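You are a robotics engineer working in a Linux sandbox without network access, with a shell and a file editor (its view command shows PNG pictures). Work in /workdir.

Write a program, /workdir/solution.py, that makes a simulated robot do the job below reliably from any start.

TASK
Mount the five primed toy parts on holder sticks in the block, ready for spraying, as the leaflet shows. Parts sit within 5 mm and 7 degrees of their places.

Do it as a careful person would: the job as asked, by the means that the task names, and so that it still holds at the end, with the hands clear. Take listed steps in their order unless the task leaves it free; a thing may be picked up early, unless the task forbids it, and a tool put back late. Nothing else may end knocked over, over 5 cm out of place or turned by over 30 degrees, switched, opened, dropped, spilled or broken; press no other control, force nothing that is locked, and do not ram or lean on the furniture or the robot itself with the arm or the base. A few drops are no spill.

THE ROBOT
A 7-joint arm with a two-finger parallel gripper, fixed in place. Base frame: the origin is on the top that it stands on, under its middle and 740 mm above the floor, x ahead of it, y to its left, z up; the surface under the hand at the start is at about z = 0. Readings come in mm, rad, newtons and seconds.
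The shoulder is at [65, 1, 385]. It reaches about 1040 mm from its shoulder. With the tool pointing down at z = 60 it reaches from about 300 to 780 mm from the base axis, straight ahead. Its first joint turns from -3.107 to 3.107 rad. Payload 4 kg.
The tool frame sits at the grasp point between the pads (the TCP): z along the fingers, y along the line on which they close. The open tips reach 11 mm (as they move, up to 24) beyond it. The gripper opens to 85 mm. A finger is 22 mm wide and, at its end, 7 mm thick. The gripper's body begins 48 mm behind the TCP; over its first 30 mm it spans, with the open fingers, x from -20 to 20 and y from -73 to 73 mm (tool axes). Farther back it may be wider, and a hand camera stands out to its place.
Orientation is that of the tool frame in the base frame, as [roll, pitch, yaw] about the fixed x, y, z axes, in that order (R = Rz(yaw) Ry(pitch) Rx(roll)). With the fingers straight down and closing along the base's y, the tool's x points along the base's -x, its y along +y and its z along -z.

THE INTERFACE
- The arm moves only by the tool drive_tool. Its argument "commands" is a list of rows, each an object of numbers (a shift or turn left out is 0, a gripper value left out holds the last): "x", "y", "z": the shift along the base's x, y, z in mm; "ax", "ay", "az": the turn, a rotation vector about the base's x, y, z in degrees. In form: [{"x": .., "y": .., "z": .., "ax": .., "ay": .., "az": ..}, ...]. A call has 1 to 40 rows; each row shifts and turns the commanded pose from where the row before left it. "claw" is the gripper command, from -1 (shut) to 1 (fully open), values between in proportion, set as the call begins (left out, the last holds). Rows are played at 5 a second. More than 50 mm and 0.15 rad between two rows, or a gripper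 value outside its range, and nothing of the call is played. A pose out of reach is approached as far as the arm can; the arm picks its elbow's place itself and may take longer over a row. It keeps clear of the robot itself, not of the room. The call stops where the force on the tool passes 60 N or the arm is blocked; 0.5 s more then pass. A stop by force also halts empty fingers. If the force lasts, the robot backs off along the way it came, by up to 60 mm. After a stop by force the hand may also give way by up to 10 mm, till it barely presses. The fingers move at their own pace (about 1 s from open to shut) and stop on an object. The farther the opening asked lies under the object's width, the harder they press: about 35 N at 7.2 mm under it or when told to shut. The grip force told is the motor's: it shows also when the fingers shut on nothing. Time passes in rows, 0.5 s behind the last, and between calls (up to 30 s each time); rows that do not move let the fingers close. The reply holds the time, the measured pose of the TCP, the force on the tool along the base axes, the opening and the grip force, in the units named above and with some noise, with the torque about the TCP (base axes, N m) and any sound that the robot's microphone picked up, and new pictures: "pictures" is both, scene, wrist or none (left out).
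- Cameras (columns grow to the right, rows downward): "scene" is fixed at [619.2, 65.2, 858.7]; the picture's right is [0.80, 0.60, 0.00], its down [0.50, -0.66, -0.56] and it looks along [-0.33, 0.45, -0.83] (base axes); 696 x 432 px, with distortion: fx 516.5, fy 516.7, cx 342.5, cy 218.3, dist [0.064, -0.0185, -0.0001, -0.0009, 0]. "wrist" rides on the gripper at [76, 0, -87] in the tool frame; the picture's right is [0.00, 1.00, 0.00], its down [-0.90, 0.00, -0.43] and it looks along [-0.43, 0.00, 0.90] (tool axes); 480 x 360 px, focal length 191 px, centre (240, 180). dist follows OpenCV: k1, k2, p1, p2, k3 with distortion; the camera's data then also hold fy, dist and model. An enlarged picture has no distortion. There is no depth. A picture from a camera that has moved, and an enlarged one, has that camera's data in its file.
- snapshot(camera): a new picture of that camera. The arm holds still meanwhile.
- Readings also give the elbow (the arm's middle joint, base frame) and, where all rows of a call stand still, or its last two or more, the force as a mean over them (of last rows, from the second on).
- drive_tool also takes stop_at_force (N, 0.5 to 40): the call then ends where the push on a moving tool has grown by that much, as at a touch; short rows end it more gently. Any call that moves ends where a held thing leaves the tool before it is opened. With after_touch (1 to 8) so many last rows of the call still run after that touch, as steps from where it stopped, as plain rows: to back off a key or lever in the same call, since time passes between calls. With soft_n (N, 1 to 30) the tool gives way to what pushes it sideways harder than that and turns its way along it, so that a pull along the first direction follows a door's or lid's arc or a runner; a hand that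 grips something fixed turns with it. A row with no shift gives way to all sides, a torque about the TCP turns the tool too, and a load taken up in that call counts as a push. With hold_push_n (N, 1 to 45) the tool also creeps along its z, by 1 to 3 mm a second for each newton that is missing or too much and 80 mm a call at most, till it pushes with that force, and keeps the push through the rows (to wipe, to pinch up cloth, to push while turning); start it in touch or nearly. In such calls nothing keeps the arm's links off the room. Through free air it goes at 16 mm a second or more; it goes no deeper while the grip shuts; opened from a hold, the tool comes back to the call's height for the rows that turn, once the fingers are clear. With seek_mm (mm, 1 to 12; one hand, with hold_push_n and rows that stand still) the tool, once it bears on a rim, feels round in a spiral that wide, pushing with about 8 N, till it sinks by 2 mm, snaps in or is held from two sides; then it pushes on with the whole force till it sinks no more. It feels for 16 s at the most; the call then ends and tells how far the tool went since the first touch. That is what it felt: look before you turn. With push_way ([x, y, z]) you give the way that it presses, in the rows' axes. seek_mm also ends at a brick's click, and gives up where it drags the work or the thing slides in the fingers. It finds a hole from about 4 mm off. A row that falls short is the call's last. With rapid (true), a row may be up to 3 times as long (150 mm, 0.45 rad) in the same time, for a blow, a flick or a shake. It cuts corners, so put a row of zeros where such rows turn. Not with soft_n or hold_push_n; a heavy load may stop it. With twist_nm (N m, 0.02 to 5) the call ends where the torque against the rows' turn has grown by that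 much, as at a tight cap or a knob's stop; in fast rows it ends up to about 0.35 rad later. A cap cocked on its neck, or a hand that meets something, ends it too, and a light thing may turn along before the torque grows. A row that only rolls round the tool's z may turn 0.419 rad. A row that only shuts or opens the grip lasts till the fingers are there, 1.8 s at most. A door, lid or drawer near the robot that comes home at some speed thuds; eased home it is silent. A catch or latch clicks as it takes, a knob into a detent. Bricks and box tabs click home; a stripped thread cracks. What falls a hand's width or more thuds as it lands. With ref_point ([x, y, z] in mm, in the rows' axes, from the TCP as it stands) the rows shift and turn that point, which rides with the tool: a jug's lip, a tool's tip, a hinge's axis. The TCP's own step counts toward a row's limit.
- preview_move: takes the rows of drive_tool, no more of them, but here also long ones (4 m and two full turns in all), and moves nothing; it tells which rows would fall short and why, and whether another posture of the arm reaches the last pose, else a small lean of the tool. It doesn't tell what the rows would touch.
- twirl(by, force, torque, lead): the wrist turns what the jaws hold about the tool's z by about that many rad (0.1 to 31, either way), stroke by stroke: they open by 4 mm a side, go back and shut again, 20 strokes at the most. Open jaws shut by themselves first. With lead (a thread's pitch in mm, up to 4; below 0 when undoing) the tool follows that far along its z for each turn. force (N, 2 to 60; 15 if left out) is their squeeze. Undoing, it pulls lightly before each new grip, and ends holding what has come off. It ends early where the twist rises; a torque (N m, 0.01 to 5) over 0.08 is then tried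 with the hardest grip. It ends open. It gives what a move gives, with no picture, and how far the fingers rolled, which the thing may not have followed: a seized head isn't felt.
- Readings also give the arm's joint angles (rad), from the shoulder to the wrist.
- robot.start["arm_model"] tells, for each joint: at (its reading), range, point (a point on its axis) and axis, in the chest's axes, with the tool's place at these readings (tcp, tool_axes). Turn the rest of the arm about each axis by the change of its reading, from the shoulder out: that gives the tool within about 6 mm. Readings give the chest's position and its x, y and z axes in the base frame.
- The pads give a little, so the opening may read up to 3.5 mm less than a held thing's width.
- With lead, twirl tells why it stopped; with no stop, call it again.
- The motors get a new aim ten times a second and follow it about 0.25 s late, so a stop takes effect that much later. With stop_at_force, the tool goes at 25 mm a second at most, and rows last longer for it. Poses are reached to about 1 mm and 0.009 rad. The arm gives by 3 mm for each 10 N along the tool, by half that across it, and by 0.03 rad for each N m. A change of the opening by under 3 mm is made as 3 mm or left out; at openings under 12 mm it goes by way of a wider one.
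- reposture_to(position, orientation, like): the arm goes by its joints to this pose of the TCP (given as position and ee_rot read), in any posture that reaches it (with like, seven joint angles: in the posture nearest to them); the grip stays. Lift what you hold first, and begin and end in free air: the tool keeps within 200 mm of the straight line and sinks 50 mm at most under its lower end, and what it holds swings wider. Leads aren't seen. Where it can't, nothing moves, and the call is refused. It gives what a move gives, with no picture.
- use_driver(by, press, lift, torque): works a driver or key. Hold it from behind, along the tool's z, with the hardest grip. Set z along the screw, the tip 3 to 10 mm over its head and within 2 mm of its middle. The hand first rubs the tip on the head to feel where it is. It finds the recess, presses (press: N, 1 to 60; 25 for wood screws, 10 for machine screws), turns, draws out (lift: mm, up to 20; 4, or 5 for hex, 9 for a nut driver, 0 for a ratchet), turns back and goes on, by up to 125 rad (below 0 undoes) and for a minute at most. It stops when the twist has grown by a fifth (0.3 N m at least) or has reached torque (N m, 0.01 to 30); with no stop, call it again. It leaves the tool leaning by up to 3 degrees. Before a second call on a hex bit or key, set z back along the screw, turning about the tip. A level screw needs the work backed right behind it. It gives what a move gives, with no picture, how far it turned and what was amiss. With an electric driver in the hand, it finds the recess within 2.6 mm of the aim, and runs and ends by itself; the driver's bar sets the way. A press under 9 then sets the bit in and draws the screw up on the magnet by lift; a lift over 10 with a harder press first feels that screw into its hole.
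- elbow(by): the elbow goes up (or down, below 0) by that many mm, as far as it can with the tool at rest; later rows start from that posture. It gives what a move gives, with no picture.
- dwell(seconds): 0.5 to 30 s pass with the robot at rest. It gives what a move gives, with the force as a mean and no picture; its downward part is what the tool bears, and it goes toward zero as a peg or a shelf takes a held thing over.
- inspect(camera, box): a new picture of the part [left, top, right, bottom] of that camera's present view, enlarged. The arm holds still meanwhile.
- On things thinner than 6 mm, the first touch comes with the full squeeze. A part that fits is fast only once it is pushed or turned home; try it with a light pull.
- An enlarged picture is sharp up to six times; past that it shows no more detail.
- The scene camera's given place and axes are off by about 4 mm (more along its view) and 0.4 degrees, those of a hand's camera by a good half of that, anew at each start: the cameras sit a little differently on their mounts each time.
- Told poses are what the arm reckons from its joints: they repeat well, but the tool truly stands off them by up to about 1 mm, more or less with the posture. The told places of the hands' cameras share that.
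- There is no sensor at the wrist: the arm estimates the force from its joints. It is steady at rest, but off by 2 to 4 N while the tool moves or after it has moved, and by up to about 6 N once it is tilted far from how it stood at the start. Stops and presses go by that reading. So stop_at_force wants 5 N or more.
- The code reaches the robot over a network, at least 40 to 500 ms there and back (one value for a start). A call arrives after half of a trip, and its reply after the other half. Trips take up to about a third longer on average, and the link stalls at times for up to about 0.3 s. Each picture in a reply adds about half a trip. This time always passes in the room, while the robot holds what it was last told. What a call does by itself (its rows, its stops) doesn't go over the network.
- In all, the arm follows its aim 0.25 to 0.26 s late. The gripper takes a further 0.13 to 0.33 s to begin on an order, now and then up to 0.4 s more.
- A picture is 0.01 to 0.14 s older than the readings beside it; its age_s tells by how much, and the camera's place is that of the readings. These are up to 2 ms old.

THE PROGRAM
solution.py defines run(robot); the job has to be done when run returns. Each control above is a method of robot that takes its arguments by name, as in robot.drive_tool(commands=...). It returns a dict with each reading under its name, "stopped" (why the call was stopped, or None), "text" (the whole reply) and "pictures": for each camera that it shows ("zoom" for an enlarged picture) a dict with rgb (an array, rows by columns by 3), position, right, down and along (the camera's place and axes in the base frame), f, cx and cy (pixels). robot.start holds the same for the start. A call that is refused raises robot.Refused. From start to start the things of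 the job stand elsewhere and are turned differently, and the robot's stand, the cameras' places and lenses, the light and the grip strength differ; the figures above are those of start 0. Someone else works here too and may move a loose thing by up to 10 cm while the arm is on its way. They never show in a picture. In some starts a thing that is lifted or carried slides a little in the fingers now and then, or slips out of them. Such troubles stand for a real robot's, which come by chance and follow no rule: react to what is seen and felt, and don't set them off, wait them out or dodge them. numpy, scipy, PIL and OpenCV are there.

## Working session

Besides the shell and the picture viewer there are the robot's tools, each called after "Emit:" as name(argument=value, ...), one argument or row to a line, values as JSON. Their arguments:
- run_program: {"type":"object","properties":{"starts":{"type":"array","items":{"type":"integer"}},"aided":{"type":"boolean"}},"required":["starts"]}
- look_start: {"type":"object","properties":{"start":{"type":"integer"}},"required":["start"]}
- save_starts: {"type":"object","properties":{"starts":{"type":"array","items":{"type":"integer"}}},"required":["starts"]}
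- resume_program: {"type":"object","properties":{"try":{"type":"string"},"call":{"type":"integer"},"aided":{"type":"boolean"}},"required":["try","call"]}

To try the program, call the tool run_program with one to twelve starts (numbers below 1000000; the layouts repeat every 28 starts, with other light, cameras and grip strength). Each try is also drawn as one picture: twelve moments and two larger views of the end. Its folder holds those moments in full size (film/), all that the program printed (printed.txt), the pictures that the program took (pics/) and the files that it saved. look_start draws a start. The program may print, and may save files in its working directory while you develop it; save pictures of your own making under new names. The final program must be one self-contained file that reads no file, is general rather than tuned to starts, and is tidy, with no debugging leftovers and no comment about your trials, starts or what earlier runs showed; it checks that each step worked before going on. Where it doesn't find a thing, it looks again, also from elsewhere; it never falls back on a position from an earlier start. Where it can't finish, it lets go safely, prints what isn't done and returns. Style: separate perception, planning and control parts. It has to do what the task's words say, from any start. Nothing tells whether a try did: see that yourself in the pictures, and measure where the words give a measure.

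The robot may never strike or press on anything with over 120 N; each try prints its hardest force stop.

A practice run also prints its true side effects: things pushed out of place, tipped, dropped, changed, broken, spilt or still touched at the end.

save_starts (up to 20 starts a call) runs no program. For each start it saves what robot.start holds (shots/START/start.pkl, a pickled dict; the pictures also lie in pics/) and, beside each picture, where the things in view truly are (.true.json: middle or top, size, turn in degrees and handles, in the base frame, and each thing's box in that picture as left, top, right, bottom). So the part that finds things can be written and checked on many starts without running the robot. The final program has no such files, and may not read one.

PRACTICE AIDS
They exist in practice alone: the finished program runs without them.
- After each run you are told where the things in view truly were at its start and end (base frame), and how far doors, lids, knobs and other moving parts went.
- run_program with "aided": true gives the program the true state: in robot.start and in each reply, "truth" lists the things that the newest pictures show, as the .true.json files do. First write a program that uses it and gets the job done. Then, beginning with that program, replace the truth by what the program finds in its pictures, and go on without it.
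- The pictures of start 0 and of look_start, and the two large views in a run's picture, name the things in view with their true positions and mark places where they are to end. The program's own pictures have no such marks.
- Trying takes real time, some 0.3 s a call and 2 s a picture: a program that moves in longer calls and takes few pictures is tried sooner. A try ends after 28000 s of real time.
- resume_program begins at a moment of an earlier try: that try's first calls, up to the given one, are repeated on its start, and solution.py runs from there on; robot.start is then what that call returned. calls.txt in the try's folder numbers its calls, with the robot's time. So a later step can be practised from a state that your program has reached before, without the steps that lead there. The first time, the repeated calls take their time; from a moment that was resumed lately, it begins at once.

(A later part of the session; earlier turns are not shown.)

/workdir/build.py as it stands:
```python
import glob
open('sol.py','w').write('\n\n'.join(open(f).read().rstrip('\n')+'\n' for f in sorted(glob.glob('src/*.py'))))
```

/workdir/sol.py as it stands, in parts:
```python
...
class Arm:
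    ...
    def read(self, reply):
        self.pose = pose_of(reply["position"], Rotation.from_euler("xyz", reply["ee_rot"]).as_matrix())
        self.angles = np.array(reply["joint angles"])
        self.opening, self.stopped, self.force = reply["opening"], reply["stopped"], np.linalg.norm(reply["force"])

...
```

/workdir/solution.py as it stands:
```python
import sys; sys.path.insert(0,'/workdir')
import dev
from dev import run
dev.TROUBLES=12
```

```bash
cd /workdir && sed -n 1,125p runs/038_start139/log.txt | cut -c1-230
```

```text
    0 survey
    0 get_bearings
    5     find_board board@[602.6  44.2  10. ]t0.2m0.69s1.0  o001_find_board
   14   travel cost 0.8 tilt 12 [ 0.27  0.44 -0.01  1.47  0.22  1.14 -1.16]
   17   travel cost 0.1 tilt 27 [ 0.19  0.51  0.01  1.33  0.44  1.06 -1.14]
   19   travel cost 0.2 tilt 2 [ 0.38  0.36  0.    1.36 -0.04  1.44 -1.17]
   33     find_leaflet leafl@[407.6 157.3   6.6]t0.6m0.74s2.1  o002_find_leaflet
   35     find_block block@[597.9 -14.2  52. ]t0.0m0.40s2.0  o003_find_block
   44   travel cost 0.3 tilt 12 [ 0.18  0.64  0.04  1.78  0.28  0.61 -1.17]
   48   travel cost 0.4 tilt 17 [ 0.18  0.84 -0.    1.18  0.27  1.3   0.93]
   54   travel cost 0.7 tilt 17 [-0.16  0.49 -0.02  1.89 -0.27  0.51 -2.43]
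   55     joint block@[592.7 -11.8  52. ]t0.0m0.66s3.0 d[-0.1 -0.1  0. ]0.0 | wrist d[ 0.5 -0.1  0.1]0.1 o004_joint
   55     joint block@[592.7 -11.8  52. ]t0.0m0.66s3.0 d[-0. -0.  0.]0.0 | wrist d[ 0.4 -0.1  0. ]0.1 o005_joint
   56     joint block@[592.7 -11.8  52. ]t0.0m0.69s1.0 d[0. 0. 0.]0.0 | scene d[ 0.1  0.1 -0.9]0.1 o006_joint
   56     joint block@[592.7 -11.8  52. ]t0.0m0.58s2.0 d[0. 0. 0.]0.0 | board@[602.5  49.4  12. ]t0.0m0.70s1.2 d[-2.8 -0.6  0. ]0.1 | scene d[ 1.3  0.7 -2.4]0.1 o007_joint
   56     joint block@[592.7 -11.7  52. ]t0.0m0.55s7.5 d[0.1 0.1 0. ]0.1 | board@[602.7  50.   12. ]t0.0m0.78s3.8 d[0.2 0.5 0. ]0.0 | wrist d[-1.2 -1.6 -0.8]0.5 | scene d[1.3 1.3 0.8]0.1 o008_joint
   58    #22 drive_tool t64 [559.3, -26.9, 234.4] open 85.1 F [0.6, 1.0, -0.6]  
   60   travel cost 0.4 tilt 12 [ 0.28  0.44 -0.02  1.46  0.22  1.15 -1.17]
   62   board [-0.1 -0.2  0. ] 0.77 o009_stock.pkl
   65     stick [413. -74.  23.] long @[438.2 -50.8  26.3]t90.9m0.34s3.9 short@[437.8 -50.7  25.8]t89.7m0.45s4.0 bonus -0.18
   68     stick [352. -67.  23.] long @[376.8 -43.1  25.7]t89.3m0.43s4.0 short@[376.9 -42.7  25.3]t89.7m0.42s4.0 bonus 0.15
   70     stick [ 480. -143.   23.] long @[ 505.7 -118.9   25.6]t90.4m0.33s3.9 short@[ 505.6 -119.2   26.2]t90.5m0.44s3.9 bonus -0.21
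   75     stick [ 486. -204.   23.] long @[ 511.9 -180.2   26.1]t90.1m0.45s3.3 short@[ 511.7 -179.8   24.3]t87.7m0.39s3.1 bonus 0.21
   91     stick [ 419. -136.   23.] long @[ 444.3 -111.5   25.6]t89.4m0.39s3.7 short@[ 444.3 -111.3   24.7]t88.6m0.37s3.6 bonus 0.21
  107     identify_part head@[726.  181.3  28.2]t0.0m0.66s5.0  o010_identify_part
  114     identify_part head@[706.2 263.2  27.8]t0.0m0.68s4.7  o011_identify_part
  121     identify_part body@[715.7  42.   29.4]t0.0m0.67s4.7  o012_identify_part
  129     identify_part body@[584.6 208.6  28.6]t0.0m0.65s5.0  o013_identify_part
  140     identify_part head@[910.9 287.5  19.3]t110.4m0.54s3.0  o014_identify_part
  140     racked short@[437.8 -50.7  25.8]t89.7m0.45s4.0 -> short@[437.9 -50.3  25.1]t90.0m0.43s4.0
  140     racked long @[376.8 -43.1  25.7]t89.3m0.43s4.0 -> long @[377.  -42.6  25.1]t90.0m0.43s4.0
  140     racked short@[ 505.6 -119.2   26.2]t90.5m0.44s3.9 -> short@[ 505.6 -118.8   25.2]t90.0m0.42s3.9
  141     racked long @[ 511.9 -180.2   26.1]t90.1m0.45s3.3 -> long @[ 512.  -179.8   25. ]t90.0m0.40s3.3
  141     racked long @[ 444.3 -111.5   25.6]t89.4m0.39s3.7 -> long @[ 444.7 -111.3   25.1]t90.0m0.40s3.7
  141   stock ['short@[437.9 -50.3  25.1]t90.0m0.43s4.0', 'long @[377.  -42.6  25.1]t90.0m0.43s4.0', 'short@[ 505.6 -118.8   25.2]t90.0m0.42s3.9', 'long @[ 512.  -179.8   25. ]t90.0m0.40s3.3', 'long @[ 444.7 -111.3   25.1]t90.0m0.
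  145 fetch long @[ 444.7 -111.3   25.1]t90.0m0.40s3.7 open 26.0 due True held [52.  0. 55.] [-0.82 -0.   -0.57]
  150    #35 drive_tool t116 [563.3, 90.8, 360.5] open 26.1 F [0.7, 1.1, -1.5]  
  154   travel cost 1.0 tilt 35 [-0.74  0.85 -0.01  2.19  1.66 -0.61 -0.17]
  156     follow long @[ 444.5 -110.8   24.6]t89.8m0.62s1.7 moved [-0.2  0.6 -0.5] 0.3deg per view [[0.61, 1.0], [0.64, 0.68]] o016_follow
  156     racked long @[ 444.5 -110.8   24.6]t89.8m0.62s1.7 -> long @[ 444.5 -110.8   24.9]t90.0m0.61s1.7
  162    #47 drive_tool t133 [445.7, -109.1, 40.9] open 7.6 F [2.1, 2.1, -1.1]  
  167     find_held long @[ 444.2 -111.    91.9]t90.4m0.58s0.7 moved [0.1 0.1 0.1] 0.1deg per view [[0.34, 0.34], [0.82, 0.33]] o017_find_held
  167 mount 0 
  176   travel cost 0.7 tilt 55 [ 0.26  0.91 -0.01  2.06  2.07  0.88  0.18]
  179     find_held long @[636.3 -68.9 155.4]t0.4m0.71s1.1 moved [-0.7 -0.1 -1.7] 0.3deg per view [[0.76, 0.35], [0.69, 0.8]] o018_find_held
  179     joint long @[636.3 -68.5 155.5]t0.4m0.73s1.1 d[-0.2 -0.   0.2]0.3 | block@[593.1 -10.7  52. ]t0.0m0.64s1.1 d[0.2 0.9 0. ]0.0 | scene d[-0.1 -0.7  0.3]0.0 o019_joint
  182     find_held long @[638.4 -69.  133.8]t0.6m0.68s1.2 moved [ 0.  -0.1 -1.1] 0.3deg per view [[0.57, 0.37], [0.73, 0.8]] o020_find_held
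  182     joint long @[638.2 -68.5 133.9]t0.7m0.67s1.2 d[-0.4  0.3  0.1]0.1 | block@[592.7 -10.8  52.1]t0.0m0.64s1.0 d[-0.4 -0.1  0.1]0.0 | scene d[-0.4 -0.4  0.2]0.0 o021_joint
  192   push True foot-seat [ 0.2  0.1 -0.3] F [2.4, 1.5, -0.6]
  193     find_held long @[638.2 -68.8 101.4]t0.3m0.63s0.8 moved [ 0.4  0.2 -1. ] 0.4deg per view [[0.46, 0.18], [0.66, 0.6]] o022_find_held
  196    #69 drive_tool t156 [626.3, -59.7, 103.3] open 25.7 F [2.5, 1.5, -0.5]  
  198     follow long @[638.2 -68.8 102.1]t0.2m0.67s1.6 moved [0.7 0.1 0. ] 0.2deg per view [[0.71, 0.81], [0.63, 0.82]] o023_follow
  198   book long stick 0 True [0.7 0.1 0. ] 0.2
  199 fetch long @[ 512.  -179.8   25. ]t90.0m0.40s3.3 open 26.0 due True held [60. -0. 53.] [-0.87  0.   -0.5 ]
  201    #73 drive_tool t161 [579.8, -22.1, 102.6] open 25.7 F [4.3, -0.5, -0.9]  
  205   travel cost 0.7 tilt 30 [-0.7   0.88  0.01  1.86  2.12 -0.62 -0.74]
  207     follow long @[ 512.  -179.2   24.5]t89.8m0.55s1.5 moved [ 0.1  0.6 -0.5] 0.2deg per view [[0.55, 1.0], [0.56, 0.51]] o024_follow
  207     racked long @[ 512.  -179.2   24.5]t89.8m0.55s1.5 -> long @[ 512.  -179.3   24.9]t90.0m0.53s1.5
  213    #85 drive_tool t177 [511.0, -180.8, 39.7] open 7.6 F [1.5, 2.0, -1.5]  
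  219     find_held long @[ 469.6 -136.6   92.3]t90.6m0.59s0.7 moved [ 1.1 -0.  -0.4] 0.8deg per view [[0.44, 0.37], [0.77, 0.3]] o025_find_held
  219 mount 1 
  229   travel cost 0.9 tilt 61 [ 0.48  0.97  0.    2.2   1.98  1.08 -0.02]
  231     find_held long @[578.4 -28.  156.2]t0.9m0.66s1.2 moved [-1.2  0.2 -1.3] 0.6deg per view [[0.62, 0.41], [0.68, 0.8]] o026_find_held
  231     joint long @[578.4 -27.7 156.5]t1.1m0.69s1.2 d[-0.1 -0.1  0.3]0.3 | block@[593.  -10.6  52.1]t0.0m0.65s1.3 d[0.3 0.3 0. ]0.1 | scene d[-0.1 -0.8  0.4]0.0 o027_joint
  234     find_held long @[580.4 -29.2 134.4]t0.6m0.66s1.2 moved [-0.2 -0.5  0.1] 0.2deg per view [[0.68, 0.4], [0.66, 0.79]] o028_find_held
  234     joint long @[580.5 -29.  134.6]t0.4m0.70s1.2 d[-0.1 -0.   0.2]0.2 | block@[593.  -10.7  52.2]t0.0m0.65s1.3 d[ 0.  -0.2  0. ]0.0 | scene d[-0.1 -0.7  0.5]0.0 o029_joint
  243   push True foot-seat [ 0.1 -0.1  0. ] F [1.9, 2.3, 1.0]
  244     find_held long @[580.3 -28.4 101.7]t0.2m0.64s0.8 moved [-0.1 -0.  -1. ] 0.4deg per view [[0.61, 0.21], [0.66, 0.59]] o030_find_held
  247    #106 drive_tool t200 [569.8, -19.3, 106.0] open 36.3 F [1.7, 2.2, -0.3]  
  250     follow long @[580.1 -28.4 102.1]t0.1m0.60s1.6 moved [-0.3  0.4 -0.1] 0.1deg per view [[0.63, 0.82], [0.57, 0.79]] o031_follow
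  250   book long stick 1 True [-0.3  0.4 -0.1] 0.1
  251 fetch long @[377.  -42.6  25.1]t90.0m0.43s4.0 open 26.0 due True held [40.  0. 69.] [-0.64 -0.   -0.77]
  252    #110 drive_tool t205 [547.0, -0.9, 105.4] open 25.7 F [3.4, 1.2, -2.3]  
  257   travel cost 1.7 tilt 50 [-0.99  1.07 -0.03  2.43  1.43 -0.84  0.49]
  259     follow long @[377.2 -42.1  24.8]t90.3m0.54s1.3 moved [ 0.2  0.5 -0.3] 0.6deg per view [[0.54, 0.86], [0.55, 0.44]] o032_follow
  259     racked long @[377.2 -42.1  24.8]t90.3m0.54s1.3 -> long @[377.2 -42.3  25. ]t90.0m0.54s1.3
  265    #121 drive_tool t220 [375.0, -45.0, 38.2] open 7.6 F [1.9, 4.1, -0.9]  
  270     find_held long @[419.8 -85.2  91.5]t90.7m0.65s0.7 moved [ 0.6  0.5 -0.2] 0.7deg per view [[0.53, 0.34], [0.79, 0.32]] o033_find_held
  270 mount 2 
  279   travel cost 0.5 tilt 41 [ 0.44  0.71 -0.03  2.24  1.75  0.67  0.31]
  282     find_held long @[521.3  12.9 156. ]t0.6m0.65s1.2 moved [-1.5  0.7 -0.5] 0.8deg per view [[0.53, 0.37], [0.7, 0.79]] o034_find_held
  282     joint long @[521.5  13.  155.9]t0.8m0.67s1.2 d[ 0.2 -0.2 -0. ]0.2 | block@[592.8 -11.3  52.3]t0.0m0.65s1.3 d[-0.2 -0.6  0.1]0.1 | scene d[ 0.2 -0.4  0.2]0.0 o035_joint
  285     find_held long @[522.4  10.7 135.8]t0.2m0.64s1.2 moved [ 0.  -0.1 -0.1] 0.3deg per view [[0.61, 0.39], [0.66, 0.81]] o036_find_held
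  285     joint long @[522.7  10.9 135.8]t0.2m0.69s1.2 d[ 0.1 -0.2 -0. ]0.3 | block@[592.9 -11.   52.4]t0.0m0.63s1.2 d[0.1 0.2 0.1]0.0 | scene d[ 0.2 -0.6  0.2]0.0 o037_joint
  292    #138 drive_tool t240 [514.0, 19.2, 130.6] open 7.6 F [-0.6, 2.0, 12.7]  
  292   push False foot-seat [ 1.  -0.1 23. ] F [-0.6, 2.0, 12.7]
  296     find_held long @[522.9  11.1 135.5]t0.4m0.64s1.2 moved [-0.1 -0.1 -0.2] 0.3deg per view [[0.56, 0.38], [0.68, 0.79]] o038_find_held
  296     joint long @[523.3  11.3 135.5]t0.1m0.67s1.2 d[ 0.2 -0.2  0. ]0.4 | block@[593.  -11.   52.3]t0.0m0.63s1.2 d[ 0.1  0.  -0. ]0.0 | scene d[ 0.2 -0.6  0.2]0.0 o039_joint
  301    #146 drive_tool t248 [513.0, 20.3, 132.0] open 7.6 F [-0.3, 0.3, 14.6]  
  301   push False foot-seat [-0.1  0.8 24.3] F [-0.3, 0.3, 14.6]
  304     find_held long @[522.3  11.  135.5]t1.5m0.61s1.2 moved [-0.5 -0.   0.1] 1.5deg per view [[0.58, 0.39], [0.63, 0.8]] o040_find_held
  305     joint long @[522.7  11.2 135.5]t1.6m0.64s1.2 d[ 0.2 -0.3 -0. ]0.4 | block@[593.  -10.9  52.4]t0.0m0.63s1.2 d[-0.   0.1  0. ]0.0 | scene d[ 0.2 -0.7  0.2]0.0 o041_joint
  311    #154 drive_tool t256 [515.7, 18.2, 132.1] open 7.6 F [1.0, 1.2, 0.2] stopped in row 7: the force on the tool changed by as much as was aske 
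  311   push False foot-seat [ 2.1 -1.3 24.1] F [1.0, 1.2, 0.2]
  313 PRINT Trouble: the long stick doesn't go onto its seat
  313 survey
  326   travel cost 0.6 tilt 12 [ 0.3   0.44  0.02  1.46  0.2   1.15 -1.15]
  330   board [ 0.1 -0.2  0. ] 0.77 o042_stock.pkl
  331     follow long @[637.8 -69.4 103.2]t0.7m0.58s1.7 moved [0.1 0.5 0.8] 0.7deg per view [[0.52, 0.84], [0.64, 0.82]] o043_follow
  331   book long stick 0 True [0.1 0.5 0.8] 0.7
  332     follow long @[580.  -29.7 103.3]t0.8m0.49s1.6 moved [-0.2  0.1  0.9] 0.8deg per view [[0.44, 0.81], [0.54, 0.82]] o044_follow
  332   book long stick 1 True [-0.2  0.1  0.9] 0.8
  332     follow short@[437.8 -51.   26.1]t89.6m0.42s4.0 moved [-0.1 -0.7  1. ] 0.4deg per view [[0.34, 1.0], [0.52, 1.0], [0.33, 1.0], [0.5, 1.0], [0.0, 0.0], [0.0, 0.0]] o045_follow
  333     follow short@[ 505.5 -119.5   26.5]t90.3m0.41s3.9 moved [-0.1 -0.6  1.3] 0.3deg per view [[0.36, 1.0], [0.48, 1.0], [0.35, 1.0], [0.47, 0.88], [0.0, 0.0], [0.0, 0.0]] o046_follow
  333     follow head@[725.8 180.8  28.7]t0.4m0.64s4.0 moved [-0.1 -0.5  0.4] 0.4deg per view [[0.0, 0.0], [0.0, 0.0], [0.63, 1.0], [0.65, 1.0], [0.62, 1.0], [0.68, 1.0]] o047_follow
  333     follow head@[706.2 263.1  27.7]t0.5m0.63s3.6 moved [ 0.  -0.1 -0.1] 0.5deg per view [[0.0, 0.0], [0.0, 0.0], [0.63, 1.0], [0.57, 0.62], [0.63, 1.0], [0.66, 1.0]] o048_follow
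  333     follow body@[715.5  41.6  30. ]t0.6m0.64s3.8 moved [-0.2 -0.4  0.7] 0.6deg per view [[0.0, 0.0], [0.0, 0.0], [0.59, 1.0], [0.69, 1.0], [0.58, 1.0], [0.71, 0.76]] o049_follow
  333     follow body@[584.5 208.3  28.8]t0.8m0.63s4.0 moved [-0.  -0.3  0.1] 0.8deg per view [[0.0, 0.0], [0.0, 0.0], [0.57, 1.0], [0.66, 1.0], [0.58, 1.0], [0.69, 1.0]] o050_follow
  334     follow head@[910.8 287.   19.8]t110.2m0.51s2.0 moved [-0.1 -0.5  0.5] 0.3deg per view [[0.0, 0.0], [0.0, 0.0], [0.0, 0.0], [0.0, 0.0], [0.53, 1.0], [0.48, 1.0]] o051_follow
  334     racked short@[437.8 -51.   26.1]t89.6m0.42s4.0 -> short@[437.9 -50.3  25.1]t90.0m0.42s4.0
  334     racked short@[ 505.5 -119.5   26.5]t90.3m0.41s3.9 -> short@[ 505.5 -118.9   25.2]t90.0m0.42s3.9
  334   stock ['short@[437.9 -50.3  25.1]t90.0m0.42s4.0', 'short@[ 505.5 -118.9   25.2]t90.0m0.42s3.9', 'head@[725.8 180.8  28.7]t0.4m0.64s4.0', 'head@[706.2 263.1  27.7]t0.5m0.63s3.6', 'body@[715.5  41.6  30. ]t0.6m0.64s3.8', 'bo
  334 examine_held
  341   travel cost 0.5 tilt 60 [ 0.1   1.1  -0.02  1.2   0.78  1.63 -0.93]
  342     find_held long @[ 518.1 -167.5  206. ]t67.2m0.53s1.2 moved [-2.  -0.3 -0.3] 1.2deg per view [[0.71, 0.34], [0.46, 0.82]] o053_find_held
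  343 mount 2 
  347   travel cost 0.3 tilt 39 [0.28 1.07 0.   1.14 0.36 1.54 0.46]
  350     find_held long @[521.1   9.8 160.9]t0.6m0.68s1.2 moved [-1.7 -2.   3.6] 0.4deg per view [[0.68, 0.32], [0.68, 0.88]] o054_find_held
  350     joint long @[522.7  11.5 158.8]t0.5m0.68s1.2 d[ 1.5  1.9 -2.1]0.2 | block@[593.8 -12.1  52.6]t0.0m0.62s0.9 d[ 1.  -0.3  0.2]0.0 | scene d[ 1.2 -0.2  0.3]0.0 o055_joint
  352     find_held long @[522.2   8.7 136.3]t0.2m0.69s1.2 moved [-1.2 -0.4  1.1] 0.3deg per view [[0.7, 0.32], [0.68, 0.86]] o056_find_held
  352     joint long @[523.6  10.1 135.2]t0.2m0.69s1.2 d[ 1.3  1.5 -1.2]0.2 | block@[593.8 -11.6  52.5]t0.0m0.64s0.8 d[-0.   0.5 -0.1]0.1 | scene d[ 1.1 -0.5  0.2]0.0 o057_joint
  358   push True foot-seat [-0.   0.5  1. ] F [0.1, -0.3, 2.5]
  360     find_held long @[522.6   9.3 103.8]t1.8m0.70s0.9 moved [-1.2 -1.2 -0.2] 2.2deg per view [[0.69, 0.19], [0.69, 0.68]] o058_find_held
  363    #185 drive_tool t295 [532.2, 21.0, 106.8] open 36.3 F [0.2, 0.7, -0.5]  
  365     follow long @[521.9   8.3 102.9]t0.2m0.57s1.4 moved [-1.9 -2.2  0.4] 0.2deg per view [[0.69, 0.64], [0.46, 0.81]] o059_follow
```

```bash
cd /workdir && sed -n 25,95p runs/038_start171/log.txt | cut -c1-230
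```

```text
  113     identify_part head@[615.6  96.9  27.7]t0.0m0.66s5.0  o010_identify_part
  126     identify_part body@[378.  390.4  18.5]t105.8m0.73s3.2  o011_identify_part
  138     identify_part head@[514.3 233.4  27.7]t0.0m0.63s5.0  o012_identify_part
  145     identify_part body@[299.1 180.5  28.8]t0.0m0.64s3.6  o013_identify_part
  150     identify_part head@[366.2 291.   27.7]t0.0m0.48s4.0  o014_identify_part
  154     identify_part head@[ 496.3 -187.3   16.3]t0.0m0.12s5.0  o015_identify_part
  154     racked long @[ 641.9 -225.3   26.1]t90.9m0.46s4.0 -> long @[ 641.3 -225.7   25.1]t90.0m0.41s4.0
  154     racked short@[ 648.  -165.3   24.3]t88.8m0.43s4.0 -> short@[ 648.5 -164.8   25.1]t90.0m0.43s4.0
  154     racked long @[ 709.5 -157.5   25.5]t90.5m0.47s4.0 -> long @[ 709.5 -157.6   25.2]t90.0m0.45s4.0
  154     racked short@[716.5 -96.6  25.4]t90.9m0.45s4.0 -> short@[716.4 -96.8  25. ]t90.0m0.43s4.0
  154     racked long @[777.  -90.2  24.6]t89.1m0.45s3.4 -> long @[777.4 -90.1  25.1]t90.0m0.42s3.5
  154   stock ['long @[ 641.3 -225.7   25.1]t90.0m0.41s4.0', 'short@[ 648.5 -164.8   25.1]t90.0m0.43s4.0', 'long @[ 709.5 -157.6   25.2]t90.0m0.45s4.0', 'short@[716.4 -96.8  25. ]t90.0m0.43s4.0', 'long @[777.4 -90.1  25.1]t90.0m0.
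  158 fetch long @[ 641.3 -225.7   25.1]t90.0m0.41s4.0 open 26.0 due True held [67. -0. 34.] [-0.97  0.   -0.26]
  162    #32 drive_tool t102 [508.3, -39.0, 360.8] open 26.4 F [-1.2, -1.0, 0.0]  
  165   travel cost 1.3 tilt 15 [-0.51  1.29 -0.34  0.67  0.22  1.45  2.68]
  167     follow long @[ 641.6 -225.7   25.6]t90.0m0.64s2.0 moved [ 0.3 -0.   0.5] 0.2deg per view [[0.65, 1.0], [0.64, 1.0]] o017_follow
  167     racked long @[ 641.6 -225.7   25.6]t90.0m0.64s2.0 -> long @[ 641.6 -225.7   25.3]t90.0m0.64s2.0
  171    #41 drive_tool t115 [640.4, -224.2, 40.9] open 7.6 F [-1.2, 0.0, 0.0]  
  177     find_held long @[ 684.  -182.8   92.1]t90.5m0.69s1.1 moved [-0.  -0.1  0.2] 0.2deg per view [[0.62, 0.42], [0.74, 0.66]] o018_find_held
  177 mount 0 
  193   travel cost 2.1 tilt 75 [ 0.56  1.26  0.06  2.36 -1.29 -1.37  2.65]
  195     find_held long @[ 484.8 -114.7  156.6]t0.3m0.63s1.2 moved [ 0.  -0.5  0.1] 0.2deg per view [[0.43, 0.39], [0.72, 0.84]] o019_find_held
  196     joint long @[ 484.6 -114.4  156.2]t0.3m0.64s1.2 d[-0.3  0.3 -0.5]0.0 | block@[503.4 -43.7  51.6]t0.0m0.64s1.0 d[ 0.4  0.2 -0.4]0.0 | scene d[0.4 0.4 0.2]0.0 o020_joint
  198     find_held long @[ 486.4 -115.   135.7]t0.1m0.62s1.2 moved [ 0.4 -0.3  0.9] 0.2deg per view [[0.47, 0.39], [0.69, 0.84]] o021_find_held
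  198     joint long @[ 486.1 -114.7  134.9]t0.2m0.63s1.2 d[-0.3  0.4 -0.8]0.0 | block@[503.6 -43.6  51.7]t0.0m0.64s1.1 d[0.2 0.  0.1]0.1 | scene d[0.4 0.5 0.2]0.0 o022_joint
  207   push True foot-seat [-0.2  0.1  0.4] F [-2.4, 1.1, 1.3]
  209     find_held long @[ 486.3 -115.5  103.5]t0.3m0.55s0.9 moved [ 0.5 -0.5  0.9] 0.3deg per view [[0.36, 0.22], [0.62, 0.67]] o023_find_held
  212    #65 drive_tool t144 [476.1, -102.8, 101.3] open 36.4 F [-2.3, 1.1, 1.1]  
  217     follow long @[ 486.2 -115.3  102.3]t0.3m0.59s1.6 moved [ 0.3 -0.5  0.6] 0.3deg per view [[0.52, 0.81], [0.66, 0.82]] o024_follow
  217   book long stick 0 True [ 0.3 -0.5  0.6] 0.3
  224 fetch long @[ 709.5 -157.6   25.2]t90.0m0.45s4.0 open 26.0 due True held [-50.  -0.  24.] [ 0.98 -0.   -0.17]
  228    #69 drive_tool t154 [457.2, -81.3, 108.8] open 26.4 F [-1.6, -0.6, -0.1]  
  235   travel cost 3.5 tilt 10 [-0.25  1.27  0.03  0.66 -0.12  1.37 -0.49]
  237     follow long @[ 709.3 -157.9   24.9]t90.1m0.61s1.9 moved [-0.2 -0.4 -0.3] 0.1deg per view [[0.58, 1.0], [0.65, 0.94]] o025_follow
  237     racked long @[ 709.3 -157.9   24.9]t90.1m0.61s1.9 -> long @[ 709.3 -158.    25. ]t90.0m0.61s1.9
  243    #82 drive_tool t175 [693.9, -142.4, 39.7] open 7.6 F [-0.9, -0.7, 0.1]  
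  247     find_held long @[ 708.9 -158.1   91.6]t90.6m0.54s1.2 moved [-0.4 -0.4  0.4] 0.2deg per view [[0.55, 0.66], [0.52, 0.58]] o026_find_held
  247 mount 1 
  261   travel cost 2.2 tilt 80 [ 0.77  1.34  0.03  2.18 -1.56 -1.35 -0.38]
  263     find_held long @[481.7 -44.3 156.7]t0.6m0.70s1.5 moved [0.4 0.1 0.2] 0.6deg per view [[0.68, 0.66], [0.72, 0.81]] o027_find_held
  263     joint long @[481.5 -43.9 156.7]t0.6m0.72s1.5 d[-0.1  0.5  0. ]0.1 | block@[503.1 -43.4  51.8]t0.0m0.69s0.7 d[-0.5  0.2  0.1]0.0 | scene d[0.5 0.1 0.3]0.0 o028_joint
  266     find_held long @[481.6 -44.8 134.7]t0.1m0.66s1.5 moved [-0.  -0.5 -0. ] 0.2deg per view [[0.66, 0.66], [0.66, 0.8]] o029_find_held
  266     joint long @[481.5 -44.7 134.5]t0.1m0.69s1.5 d[-0.2  0.3 -0.1]0.2 | block@[503.8 -43.8  51.9]t0.0m0.72s0.9 d[ 0.7 -0.4  0.1]0.1 | scene d[0.2 0.4 0.1]0.0 o030_joint
  273    #102 drive_tool t199 [472.9, -33.1, 103.5] open 7.6 F [-2.9, 0.4, 0.3] stopped in row 7: the force on the tool changed by as much as was aske 
  273   push False foot-seat [ 0.  -0.3 23.2] F [-2.9, 0.4, 0.3]
  276     find_held long @[482.5 -45.  134.6]t0.2m0.67s1.5 moved [0.2 0.1 0.1] 0.1deg per view [[0.67, 0.64], [0.67, 0.81]] o031_find_held
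  276     joint long @[482.4 -44.7 134.5]t0.3m0.67s1.5 d[-0.2  0.4 -0.1]0.1 | block@[503.5 -43.6  51.9]t0.0m0.72s0.9 d[-0.3  0.2 -0. ]0.0 | scene d[0.3 0.2 0.2]0.0 o032_joint
  281    #108 drive_tool t204 [472.9, -34.2, 104.6] open 7.6 F [-2.2, 1.2, 0.2] stopped in row 7: the force on the tool changed by as much as was aske 
  281   push False foot-seat [ 0.9 -0.9 24.3] F [-2.2, 1.2, 0.2]
  285     find_held long @[482.1 -44.5 134.6]t0.1m0.67s1.5 moved [ 0.1 -0.3 -0.1] 0.0deg per view [[0.67, 0.63], [0.67, 0.82]] o033_find_held
  285     joint long @[481.9 -44.2 134.6]t0.1m0.69s1.5 d[-0.2  0.4 -0. ]0.0 | block@[503.5 -43.5  51.9]t0.0m0.72s0.9 d[ 0.   0.1 -0. ]0.0 | scene d[0.4 0.2 0.2]0.0 o034_joint
  296   push True foot-seat [-0.6  0.5 -0.2] F [-2.6, 0.6, 0.5]
  297     find_held long @[481.9 -45.  102.4]t0.4m0.72s1.2 moved [ 0.4 -0.6  0.2] 0.7deg per view [[0.75, 0.61], [0.69, 0.62]] o035_find_held
  300    #120 drive_tool t216 [472.5, -33.2, 80.6] open 26.4 F [-2.7, 0.9, 0.5]  
  302     follow long @[481.9 -44.8 102.3]t0.4m0.73s1.6 moved [0.3 0.  0.3] 0.4deg per view [[0.76, 0.81], [0.7, 0.81]] o036_follow
  302   book long stick 1 True [0.3 0.  0.3] 0.4
  308 fetch long @[777.4 -90.1  25.1]t90.0m0.42s3.5 open 26.0 due True held [-51.   0.  21.] [ 1.   -0.   -0.09]
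  311    #124 drive_tool t224 [447.4, -4.1, 127.1] open 26.4 F [-3.4, -0.4, 0.9]  
  318   travel cost 5.2 tilt 9 [-0.17  1.28  0.02  0.64 -0.19  1.23 -0.53]
  321     follow long @[777.4 -90.1  24.9]t89.9m0.60s1.9 moved [-0.  -0.  -0.2] 0.2deg per view [[0.6, 1.0], [0.6, 0.91]] o037_follow
  321     racked long @[777.4 -90.1  24.9]t89.9m0.60s1.9 -> long @[777.4 -90.1  25. ]t90.0m0.61s1.9
  326    #138 drive_tool t245 [759.5, -76.1, 42.0] open 7.6 F [-1.3, -0.1, 0.3]  
  330     find_held long @[ 734.4 -133.3   91.6]t90.5m0.60s1.2 moved [-0.7 -0.2  0.1] 0.5deg per view [[0.51, 0.62], [0.69, 0.6]] o038_find_held
  330 mount 2 
  343   travel cost 2.8 tilt 85 [ 0.75  1.39 -0.    1.45 -2.18 -1.66  0.26]
  345     find_held long @[476.6  25.6 157.3]t0.7m0.64s1.4 moved [ 0.1 -0.2  0.3] 0.7deg per view [[0.59, 0.63], [0.67, 0.8]] o039_find_held
  345     joint long @[476.6  26.2 157.3]t0.8m0.66s1.4 d[-0.2  0.7 -0.1]0.1 | block@[503.7 -43.2  51.9]t0.0m0.70s0.6 d[ 0.2  0.3 -0.1]0.1 | scene d[0.7 0.4 0.2]0.0 o040_joint
  347     find_held long @[478.   24.9 135.1]t0.3m0.57s1.4 moved [ 0.1 -0.4  0.3] 0.2deg per view [[0.54, 0.63], [0.59, 0.8]] o041_find_held
  348     joint long @[478.   25.4 135. ]t0.3m0.63s1.4 d[ 0.   0.5 -0.2]0.1 | block@[504.  -43.4  51.8]t0.0m0.67s0.8 d[ 0.3 -0.2 -0. ]0.0 | scene d[0.5 0.6 0.1]0.0 o042_joint
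  353   push True foot-seat [-0.1 -0.3  0.3] F [-2.3, -1.1, -0.1]
  355     find_held long @[477.3  24.3 102.6]t0.3m0.58s1.2 moved [-0.2 -0.4  0. ] 0.2deg per view [[0.55, 0.6], [0.6, 0.63]] o043_find_held
```

```bash
cd /workdir && cp -r src src_bak10 && cp solution.py wrapper_last.py && python3 build.py && cp sol.py solution.py && python3 -c "
import ast;ast.parse(open('solution.py').read());print('ok')" && grep -nE "open\(|import |pickle|truth|workdir" solution.py && md5sum solution.py
```

```text
ok
6:from collections import Counter
7:from copy import copy
8:from dataclasses import dataclass, field
9:from functools import lru_cache
10:from itertools import accumulate, product
12:import cv2
13:import numpy as np
14:from scipy.sparse.csgraph import dijkstra
15:from scipy.spatial import KDTree
16:from scipy.spatial.transform import Rotation
72628d121cd05adf1fb408ab11385e09  solution.py
```

Emit:
run_program(
  starts=[200,201,202,203,204,205],
)

```text
start 200: the program ran to its end; ended at 607 s after 419 calls; force stops 0; side effects: none; picture: runs/039_start200/film.png
truly, at the start (base frame, mm): stick block middle [398.0, 327.0, 32.0], turned 3.0 degrees; long holder stick middle [479.0, 173.0, 25.0], turned 179.0 degrees; long holder stick middle [383.0, 175.0, 25.0], turned 179.0 degrees; long holder stick middle [287.0, 177.0, 25.0], turned 179.0 degrees; short holder stick middle [431.0, 193.0, 25.0], turned 179.0 degrees; short holder stick middle [335.0, 195.0, 25.0], turned 179.0 degrees; primed toy head middle [256.0, 611.0, 34.0], turned 165.0 degrees; primed toy head middle [368.0, 420.0, 34.0], turned -3.0 degrees; primed toy head middle [372.0, 675.0, 34.0], turned -16.0 degrees; primed toy body middle [469.0, 474.0, 37.0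], turned 74.0 degrees; primed toy body middle [284.0, 512.0, 37.0], turned -87.0 degrees; work board middle [383.0, 385.0, 12.0], turned 89.0 degrees; spraying stand leaflet middle [78.0, 385.0, 133.0], turned 101.0 degrees
truly, at the end (base frame, mm): stick block middle [398.0, 327.0, 32.0], turned 3.0 degrees; long holder stick middle [467.0, 352.0, 87.0], turned -94.0 degrees; long holder stick middle [396.0, 350.0, 87.0], turned 165.0 degrees; long holder stick middle [327.0, 346.0, 87.0], turned -156.0 degrees; short holder stick middle [434.0, 306.0, 68.0], turned -73.0 degrees; short holder stick middle [364.0, 303.0, 68.0], turned -68.0 degrees; primed toy head middle [466.0, 351.0, 152.0], turned 121.0 degrees; primed toy head middle [396.0, 351.0, 152.0], turned -102.0 degrees; primed toy head middle [326.0, 346.0, 152.0], turned -56.0 degrees; primed toy body middle [364.0, 303.0, 117.0], turned 148.0 degrees; primed toy body middle [434.0, 306.0, 117.0], turned -57.0 degrees; work board middle [383.0, 385.0, 12.0], turned 89.0 degrees; spraying stand leaflet middle [78.0, 385.0, 133.0], turned 101.0 degrees
All five parts are mounted.

start 201: the program ran to its end; ended at 528 s after 414 calls; force stops 0; side effects: none; picture: runs/039_start201/film.png
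truly, at the start (base frame, mm): stick block middle [324.0, 471.0, 32.0], turned 79.0 degrees; long holder stick middle [479.0, 269.0, 25.0], turned -180.0 degrees; long holder stick middle [383.0, 268.0, 25.0], turned -180.0 degrees; long holder stick middle [287.0, 268.0, 25.0], turned -180.0 degrees; short holder stick middle [431.0, 288.0, 25.0], turned -180.0 degrees; short holder stick middle [335.0, 287.0, 25.0], turned -180.0 degrees; primed toy head middle [514.0, 528.0, 34.0], turned 12.0 degrees; primed toy head middle [438.0, 450.0, 34.0], turned 156.0 degrees; primed toy head middle [385.0, 653.0, 34.0], turned 145.0 degrees; primed toy body middle [507.0, 786.0, 37.0], turned -96.0 degrees; primed toy body middle [383.0, 726.0, 37.0], turned 28.0 degrees; work board middle [378.0, 478.0, 12.0], turned 90.0 degrees
truly, at the end (base frame, mm): stick block middle [324.0, 471.0, 32.0], turned 79.0 degrees; long holder stick middle [316.0, 544.0, 87.0], turned -35.0 degrees; long holder stick middle [302.0, 476.0, 87.0], turned -125.0 degrees; long holder stick middle [289.0, 407.0, 87.0], turned -75.0 degrees; short holder stick middle [352.0, 501.0, 68.0], turned -39.0 degrees; short holder stick middle [339.0, 432.0, 68.0], turned -33.0 degrees; primed toy head middle [302.0, 476.0, 152.0], turned 4.0 degrees; primed toy head middle [316.0, 543.0, 152.0], turned 137.0 degrees; primed toy head middle [289.0, 407.0, 152.0], turned 129.0 degrees; primed toy body middle [340.0, 433.0, 117.0], turned -34.0 degrees; primed toy body middle [352.0, 501.0, 117.0], turned 69.0 degrees; work board middle [378.0, 478.0, 12.0], turned 90.0 degrees; spraying stand leaflet middle [97.0, 578.0, 133.0], turned 85.0 degrees
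All five parts are mounted.

start 202: the program ran to its end; ended at 708 s after 435 calls; force stops 0; side effects: none; picture: runs/039_start202/film.png
truly, at the start (base frame, mm): stick block middle [468.0, 31.0, 32.0], turned 136.0 degrees; long holder stick middle [710.0, -20.0, 25.0], turned -134.0 degrees; long holder stick middle [644.0, -90.0, 25.0], turned -134.0 degrees; long holder stick middle [577.0, -159.0, 25.0], turned -134.0 degrees; short holder stick middle [663.0, -42.0, 25.0], turned -134.0 degrees; short holder stick middle [597.0, -111.0, 25.0], turned -134.0 degrees; primed toy head middle [433.0, 336.0, 25.0], turned 57.0 degrees; primed toy head middle [292.0, 228.0, 34.0], turned 99.0 degrees; primed toy head middle [536.0, 125.0, 34.0], turned -164.0 degrees; primed toy body middle [610.0, 74.0, 37.0], turned -118.0 degrees; primed toy body middle [369.0, 199.0, 37.0], turned 87.0 degrees; work board middle [489.0, 53.0, 12.0], turned 136.0 degrees
truly, at the end (base frame, mm): stick block middle [468.0, 31.0, 32.0], turned 136.0 degrees; long holder stick middle [403.0, 64.0, 87.0], turned 91.0 degrees; long holder stick middle [453.0, 15.0, 87.0], turned 91.0 degrees; long holder stick middle [504.0, -34.0, 87.0], turned -65.0 degrees; short holder stick middle [458.0, 71.0, 68.0], turned 105.0 degrees; short holder stick middle [509.0, 23.0, 68.0], turned 117.0 degrees; primed toy head middle [403.0, 64.0, 152.0], turned 21.0 degrees; primed toy head middle [503.0, -35.0, 152.0], turned 49.0 degrees; primed toy head middle [453.0, 15.0, 152.0], turned 155.0 degrees; primed toy body middle [509.0, 23.0, 117.0], turned -147.0 degrees; primed toy body middle [458.0, 72.0, 117.0], turned 128.0 degrees; work board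 middle [489.0, 53.0, 12.0], turned 136.0 degrees; spraying stand leaflet middle [329.0, -211.0, 133.0], turned 127.0 degrees
Trouble: the seat of the head isn't where it was
All five parts are mounted.

start 203: the program ran to its end; ended at 562 s after 421 calls; force stops 0; side effects: none; picture: runs/039_start203/film.png
truly, at the start (base frame, mm): stick block middle [397.0, 248.0, 32.0], turned -10.0 degrees; long holder stick middle [529.0, 110.0, 25.0], turned -179.0 degrees; long holder stick middle [433.0, 109.0, 25.0], turned -179.0 degrees; long holder stick middle [337.0, 108.0, 25.0], turned -179.0 degrees; short holder stick middle [481.0, 129.0, 25.0], turned -179.0 degrees; short holder stick middle [385.0, 128.0, 25.0], turned -179.0 degrees; primed toy head middle [538.0, 417.0, 34.0], turned -94.0 degrees; primed toy head middle [489.0, 640.0, 34.0], turned 40.0 degrees; primed toy head middle [358.0, 412.0, 34.0], turned 52.0 degrees; primed toy body middle [552.0, 329.0, 37.0], turned 146.0 degrees; primed toy body middle [338.0, 585.0, 37.0], turned 172.0 degrees; spraying stand leaflet middle [126.0, 371.0, 133.0], turned 97.0 degrees
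truly, at the end (base frame, mm): stick block middle [397.0, 248.0, 32.0], turned -10.0 degrees; long holder stick middle [469.0, 259.0, 87.0], turned -175.0 degrees; long holder stick middle [400.0, 270.0, 87.0], turned 155.0 degrees; long holder stick middle [331.0, 282.0, 87.0], turned 145.0 degrees; short holder stick middle [428.0, 220.0, 68.0], turned -64.0 degrees; short holder stick middle [358.0, 232.0, 68.0], turned -75.0 degrees; primed toy head middle [401.0, 270.0, 152.0], turned -104.0 degrees; primed toy head middle [331.0, 283.0, 152.0], turned 1.0 degrees; primed toy head middle [469.0, 259.0, 152.0], turned 41.0 degrees; primed toy body middle [428.0, 220.0, 117.0], turned -164.0 degrees; primed toy body middle [358.0, 231.0, 116.0], turned -178.0 degrees; work board middle [427.0, 319.0, 12.0], turned 91.0 degrees; spraying stand leaflet middle [126.0, 371.0, 133.0], turned 97.0 degrees
All five parts are mounted.

start 204: the program ran to its end; ended at 980 s after 606 calls; force stops 0; side effects: none; picture: runs/039_start204/film.png
truly, at the start (base frame, mm): stick block middle [567.0, 49.0, 32.0], turned -91.0 degrees; long holder stick middle [489.0, -207.0, 25.0], turned 133.0 degrees; long holder stick middle [423.0, -138.0, 25.0], turned 133.0 degrees; long holder stick middle [357.0, -68.0, 25.0], turned 133.0 degrees; short holder stick middle [470.0, -159.0, 25.0], turned 133.0 degrees; short holder stick middle [404.0, -90.0, 25.0], turned 133.0 degrees; primed toy head middle [802.0, 109.0, 34.0], turned -171.0 degrees; primed toy head middle [894.0, 236.0, 17.0], turned 132.0 degrees; primed toy head middle [736.0, 209.0, 34.0], turned -131.0 degrees; primed toy body middle [691.0, -60.0, 37.0], turned 0.0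 degrees; primed toy body middle [711.0, 101.0, 37.0], turned 41.0 degrees; work board middle [573.0, 10.0, 12.0], turned 43.0 degrees; spraying stand leaflet middle [424.0, 246.0, 133.0], turned 43.0 degrees
truly, at the end (base frame, mm): stick block middle [567.0, 49.0, 32.0], turned -91.0 degrees; long holder stick middle [589.0, 49.0, 87.0], turned -135.0 degrees; long holder stick middle [590.0, 120.0, 87.0], turned -105.0 degrees; long holder stick middle [588.0, -21.0, 87.0], turned -114.0 degrees; short holder stick middle [544.0, 15.0, 68.0], turned -129.0 degrees; primed toy head middle [589.0, 49.0, 152.0], turned 49.0 degrees; primed toy head middle [587.0, -21.0, 152.0], turned 159.0 degrees; primed toy head middle [590.0, 120.0, 152.0], turned -130.0 degrees; primed toy body middle [546.0, 84.0, 117.0], turned 10.0 degrees; primed toy body middle [545.0, 15.0, 117.0], turned -39.0 degrees; spraying stand leaflet middle [424.0, 246.0, 133.0], turned 43.0 degrees; work board middle [573.0, 10.0, 12.0], turned 43.0 degrees
A head sits askew.
A head sits askew.
A head sits askew.
A head sits askew.
A head sits askew.
Trouble: the seat of the head isn't where it was
All five parts are mounted.

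start 205: the program ran to its end; ended at 1302 s after 680 calls; force stops 0; side effects: none; picture: runs/039_start205/film.png
truly, at the start (base frame, mm): stick block middle [418.0, 586.0, 32.0], turned -96.0 degrees; long holder stick middle [422.0, 171.0, 25.0], turned 180.0 degrees; long holder stick middle [326.0, 172.0, 25.0], turned 180.0 degrees; long holder stick middle [230.0, 172.0, 25.0], turned 180.0 degrees; short holder stick middle [374.0, 190.0, 25.0], turned 180.0 degrees; short holder stick middle [278.0, 191.0, 25.0], turned 180.0 degrees; primed toy head middle [431.0, 310.0, 34.0], turned 151.0 degrees; primed toy head middle [237.0, 634.0, 34.0], turned 65.0 degrees; primed toy head middle [322.0, 650.0, 34.0], turned 75.0 degrees; primed toy body middle [418.0, 405.0, 37.0], turned -90.0 degrees; primed toy body middle [227.0, 434.0, 37.0], turned -42.0 degrees; work board middle [323.0, 382.0, 12.0], turned 90.0 degrees; spraying stand leaflet middle [25.0, 435.0, 133.0], turned 87.0 degrees
truly, at the end (base frame, mm): stick block middle [416.0, 584.0, 32.0], turned -97.0 degrees; long holder stick middle [446.0, 651.0, 87.0], turned -124.0 degrees; long holder stick middle [438.0, 581.0, 87.0], turned -84.0 degrees; long holder stick middle [430.0, 511.0, 87.0], turned -82.0 degrees; primed toy head middle [445.0, 651.0, 152.0], turned -150.0 degrees; primed toy head middle [437.0, 581.0, 152.0], turned -45.0 degrees; primed toy head middle [429.0, 512.0, 152.0], turned 133.0 degrees; primed toy body middle [392.0, 553.0, 117.0], turned -160.0 degrees; primed toy body middle [399.0, 621.0, 117.0], turned 58.0 degrees; work board middle [321.0, 380.0, 12.0], turned 89.0 degrees; spraying stand leaflet middle [25.0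, 435.0, 133.0], turned 87.0 degrees
Trouble: the short stick has left the fingers
Trouble: the short stick has left the fingers
Trouble: the grip on the short stick failed at an opening of 0 mm
Trouble: the grip on the short stick failed at an opening of 0 mm
Trouble: a head isn't where it was
All five parts are mounted.
```

View /workdir/runs/039_start204/film.png

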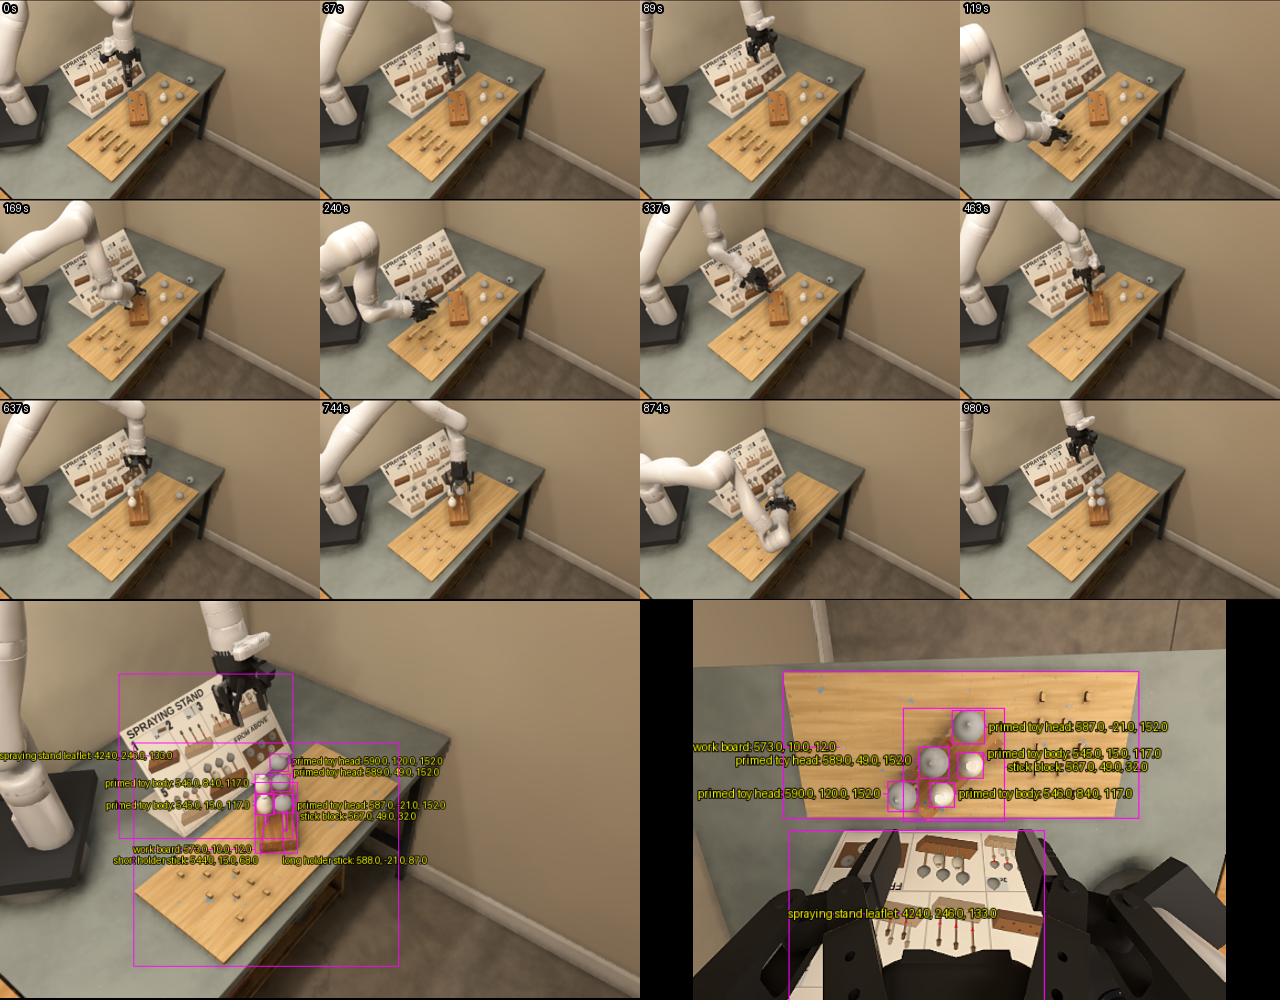

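View /workdir/runs/039_start205/film.png

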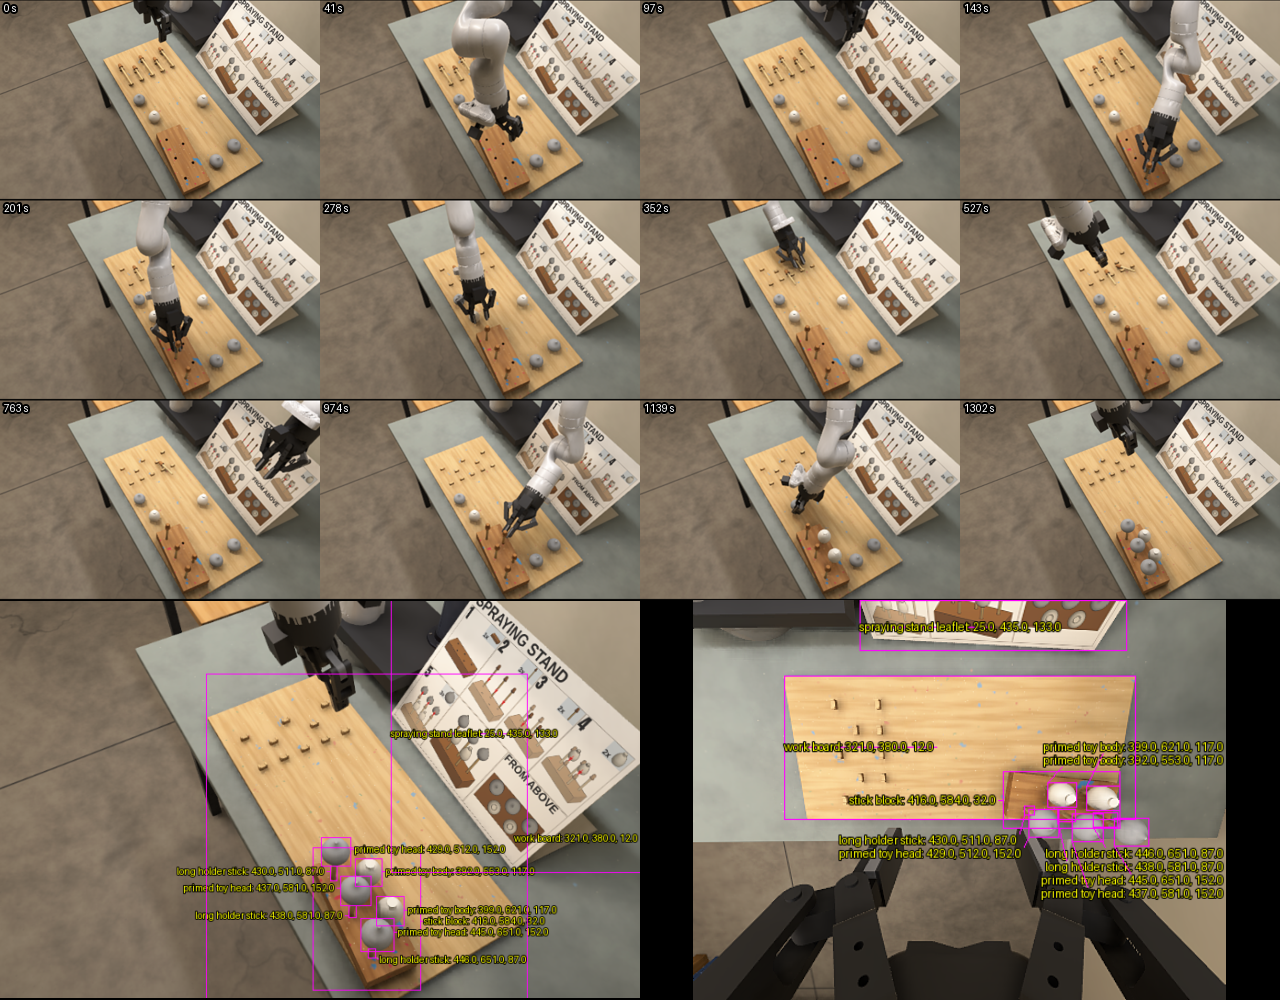

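```bash
cd /workdir && md5sum solution.py sol.py && cat runs/039_start204/printed.txt runs/039_start205/printed.txt; head -5 runs/039_start204/calls.txt; ls runs/039_start204 | head
```

```text
72628d121cd05adf1fb408ab11385e09  solution.py
72628d121cd05adf1fb408ab11385e09  sol.py
A head sits askew.
A head sits askew.
A head sits askew.
A head sits askew.
A head sits askew.
Trouble: the seat of the head isn't where it was
All five parts are mounted.
Trouble: the short stick has left the fingers
Trouble: the short stick has left the fingers
Trouble: the grip on the short stick failed at an opening of 0 mm
Trouble: the grip on the short stick failed at an opening of 0 mm
Trouble: a head isn't where it was
All five parts are mounted.
1 1.1 s drive_tool
2 1.5 s snapshot
3 9.2 s reposture_to
4 9.6 s snapshot
5 10.1 s snapshot
calls.txt
film
film.png
pics
printed.txt
solution.py
```

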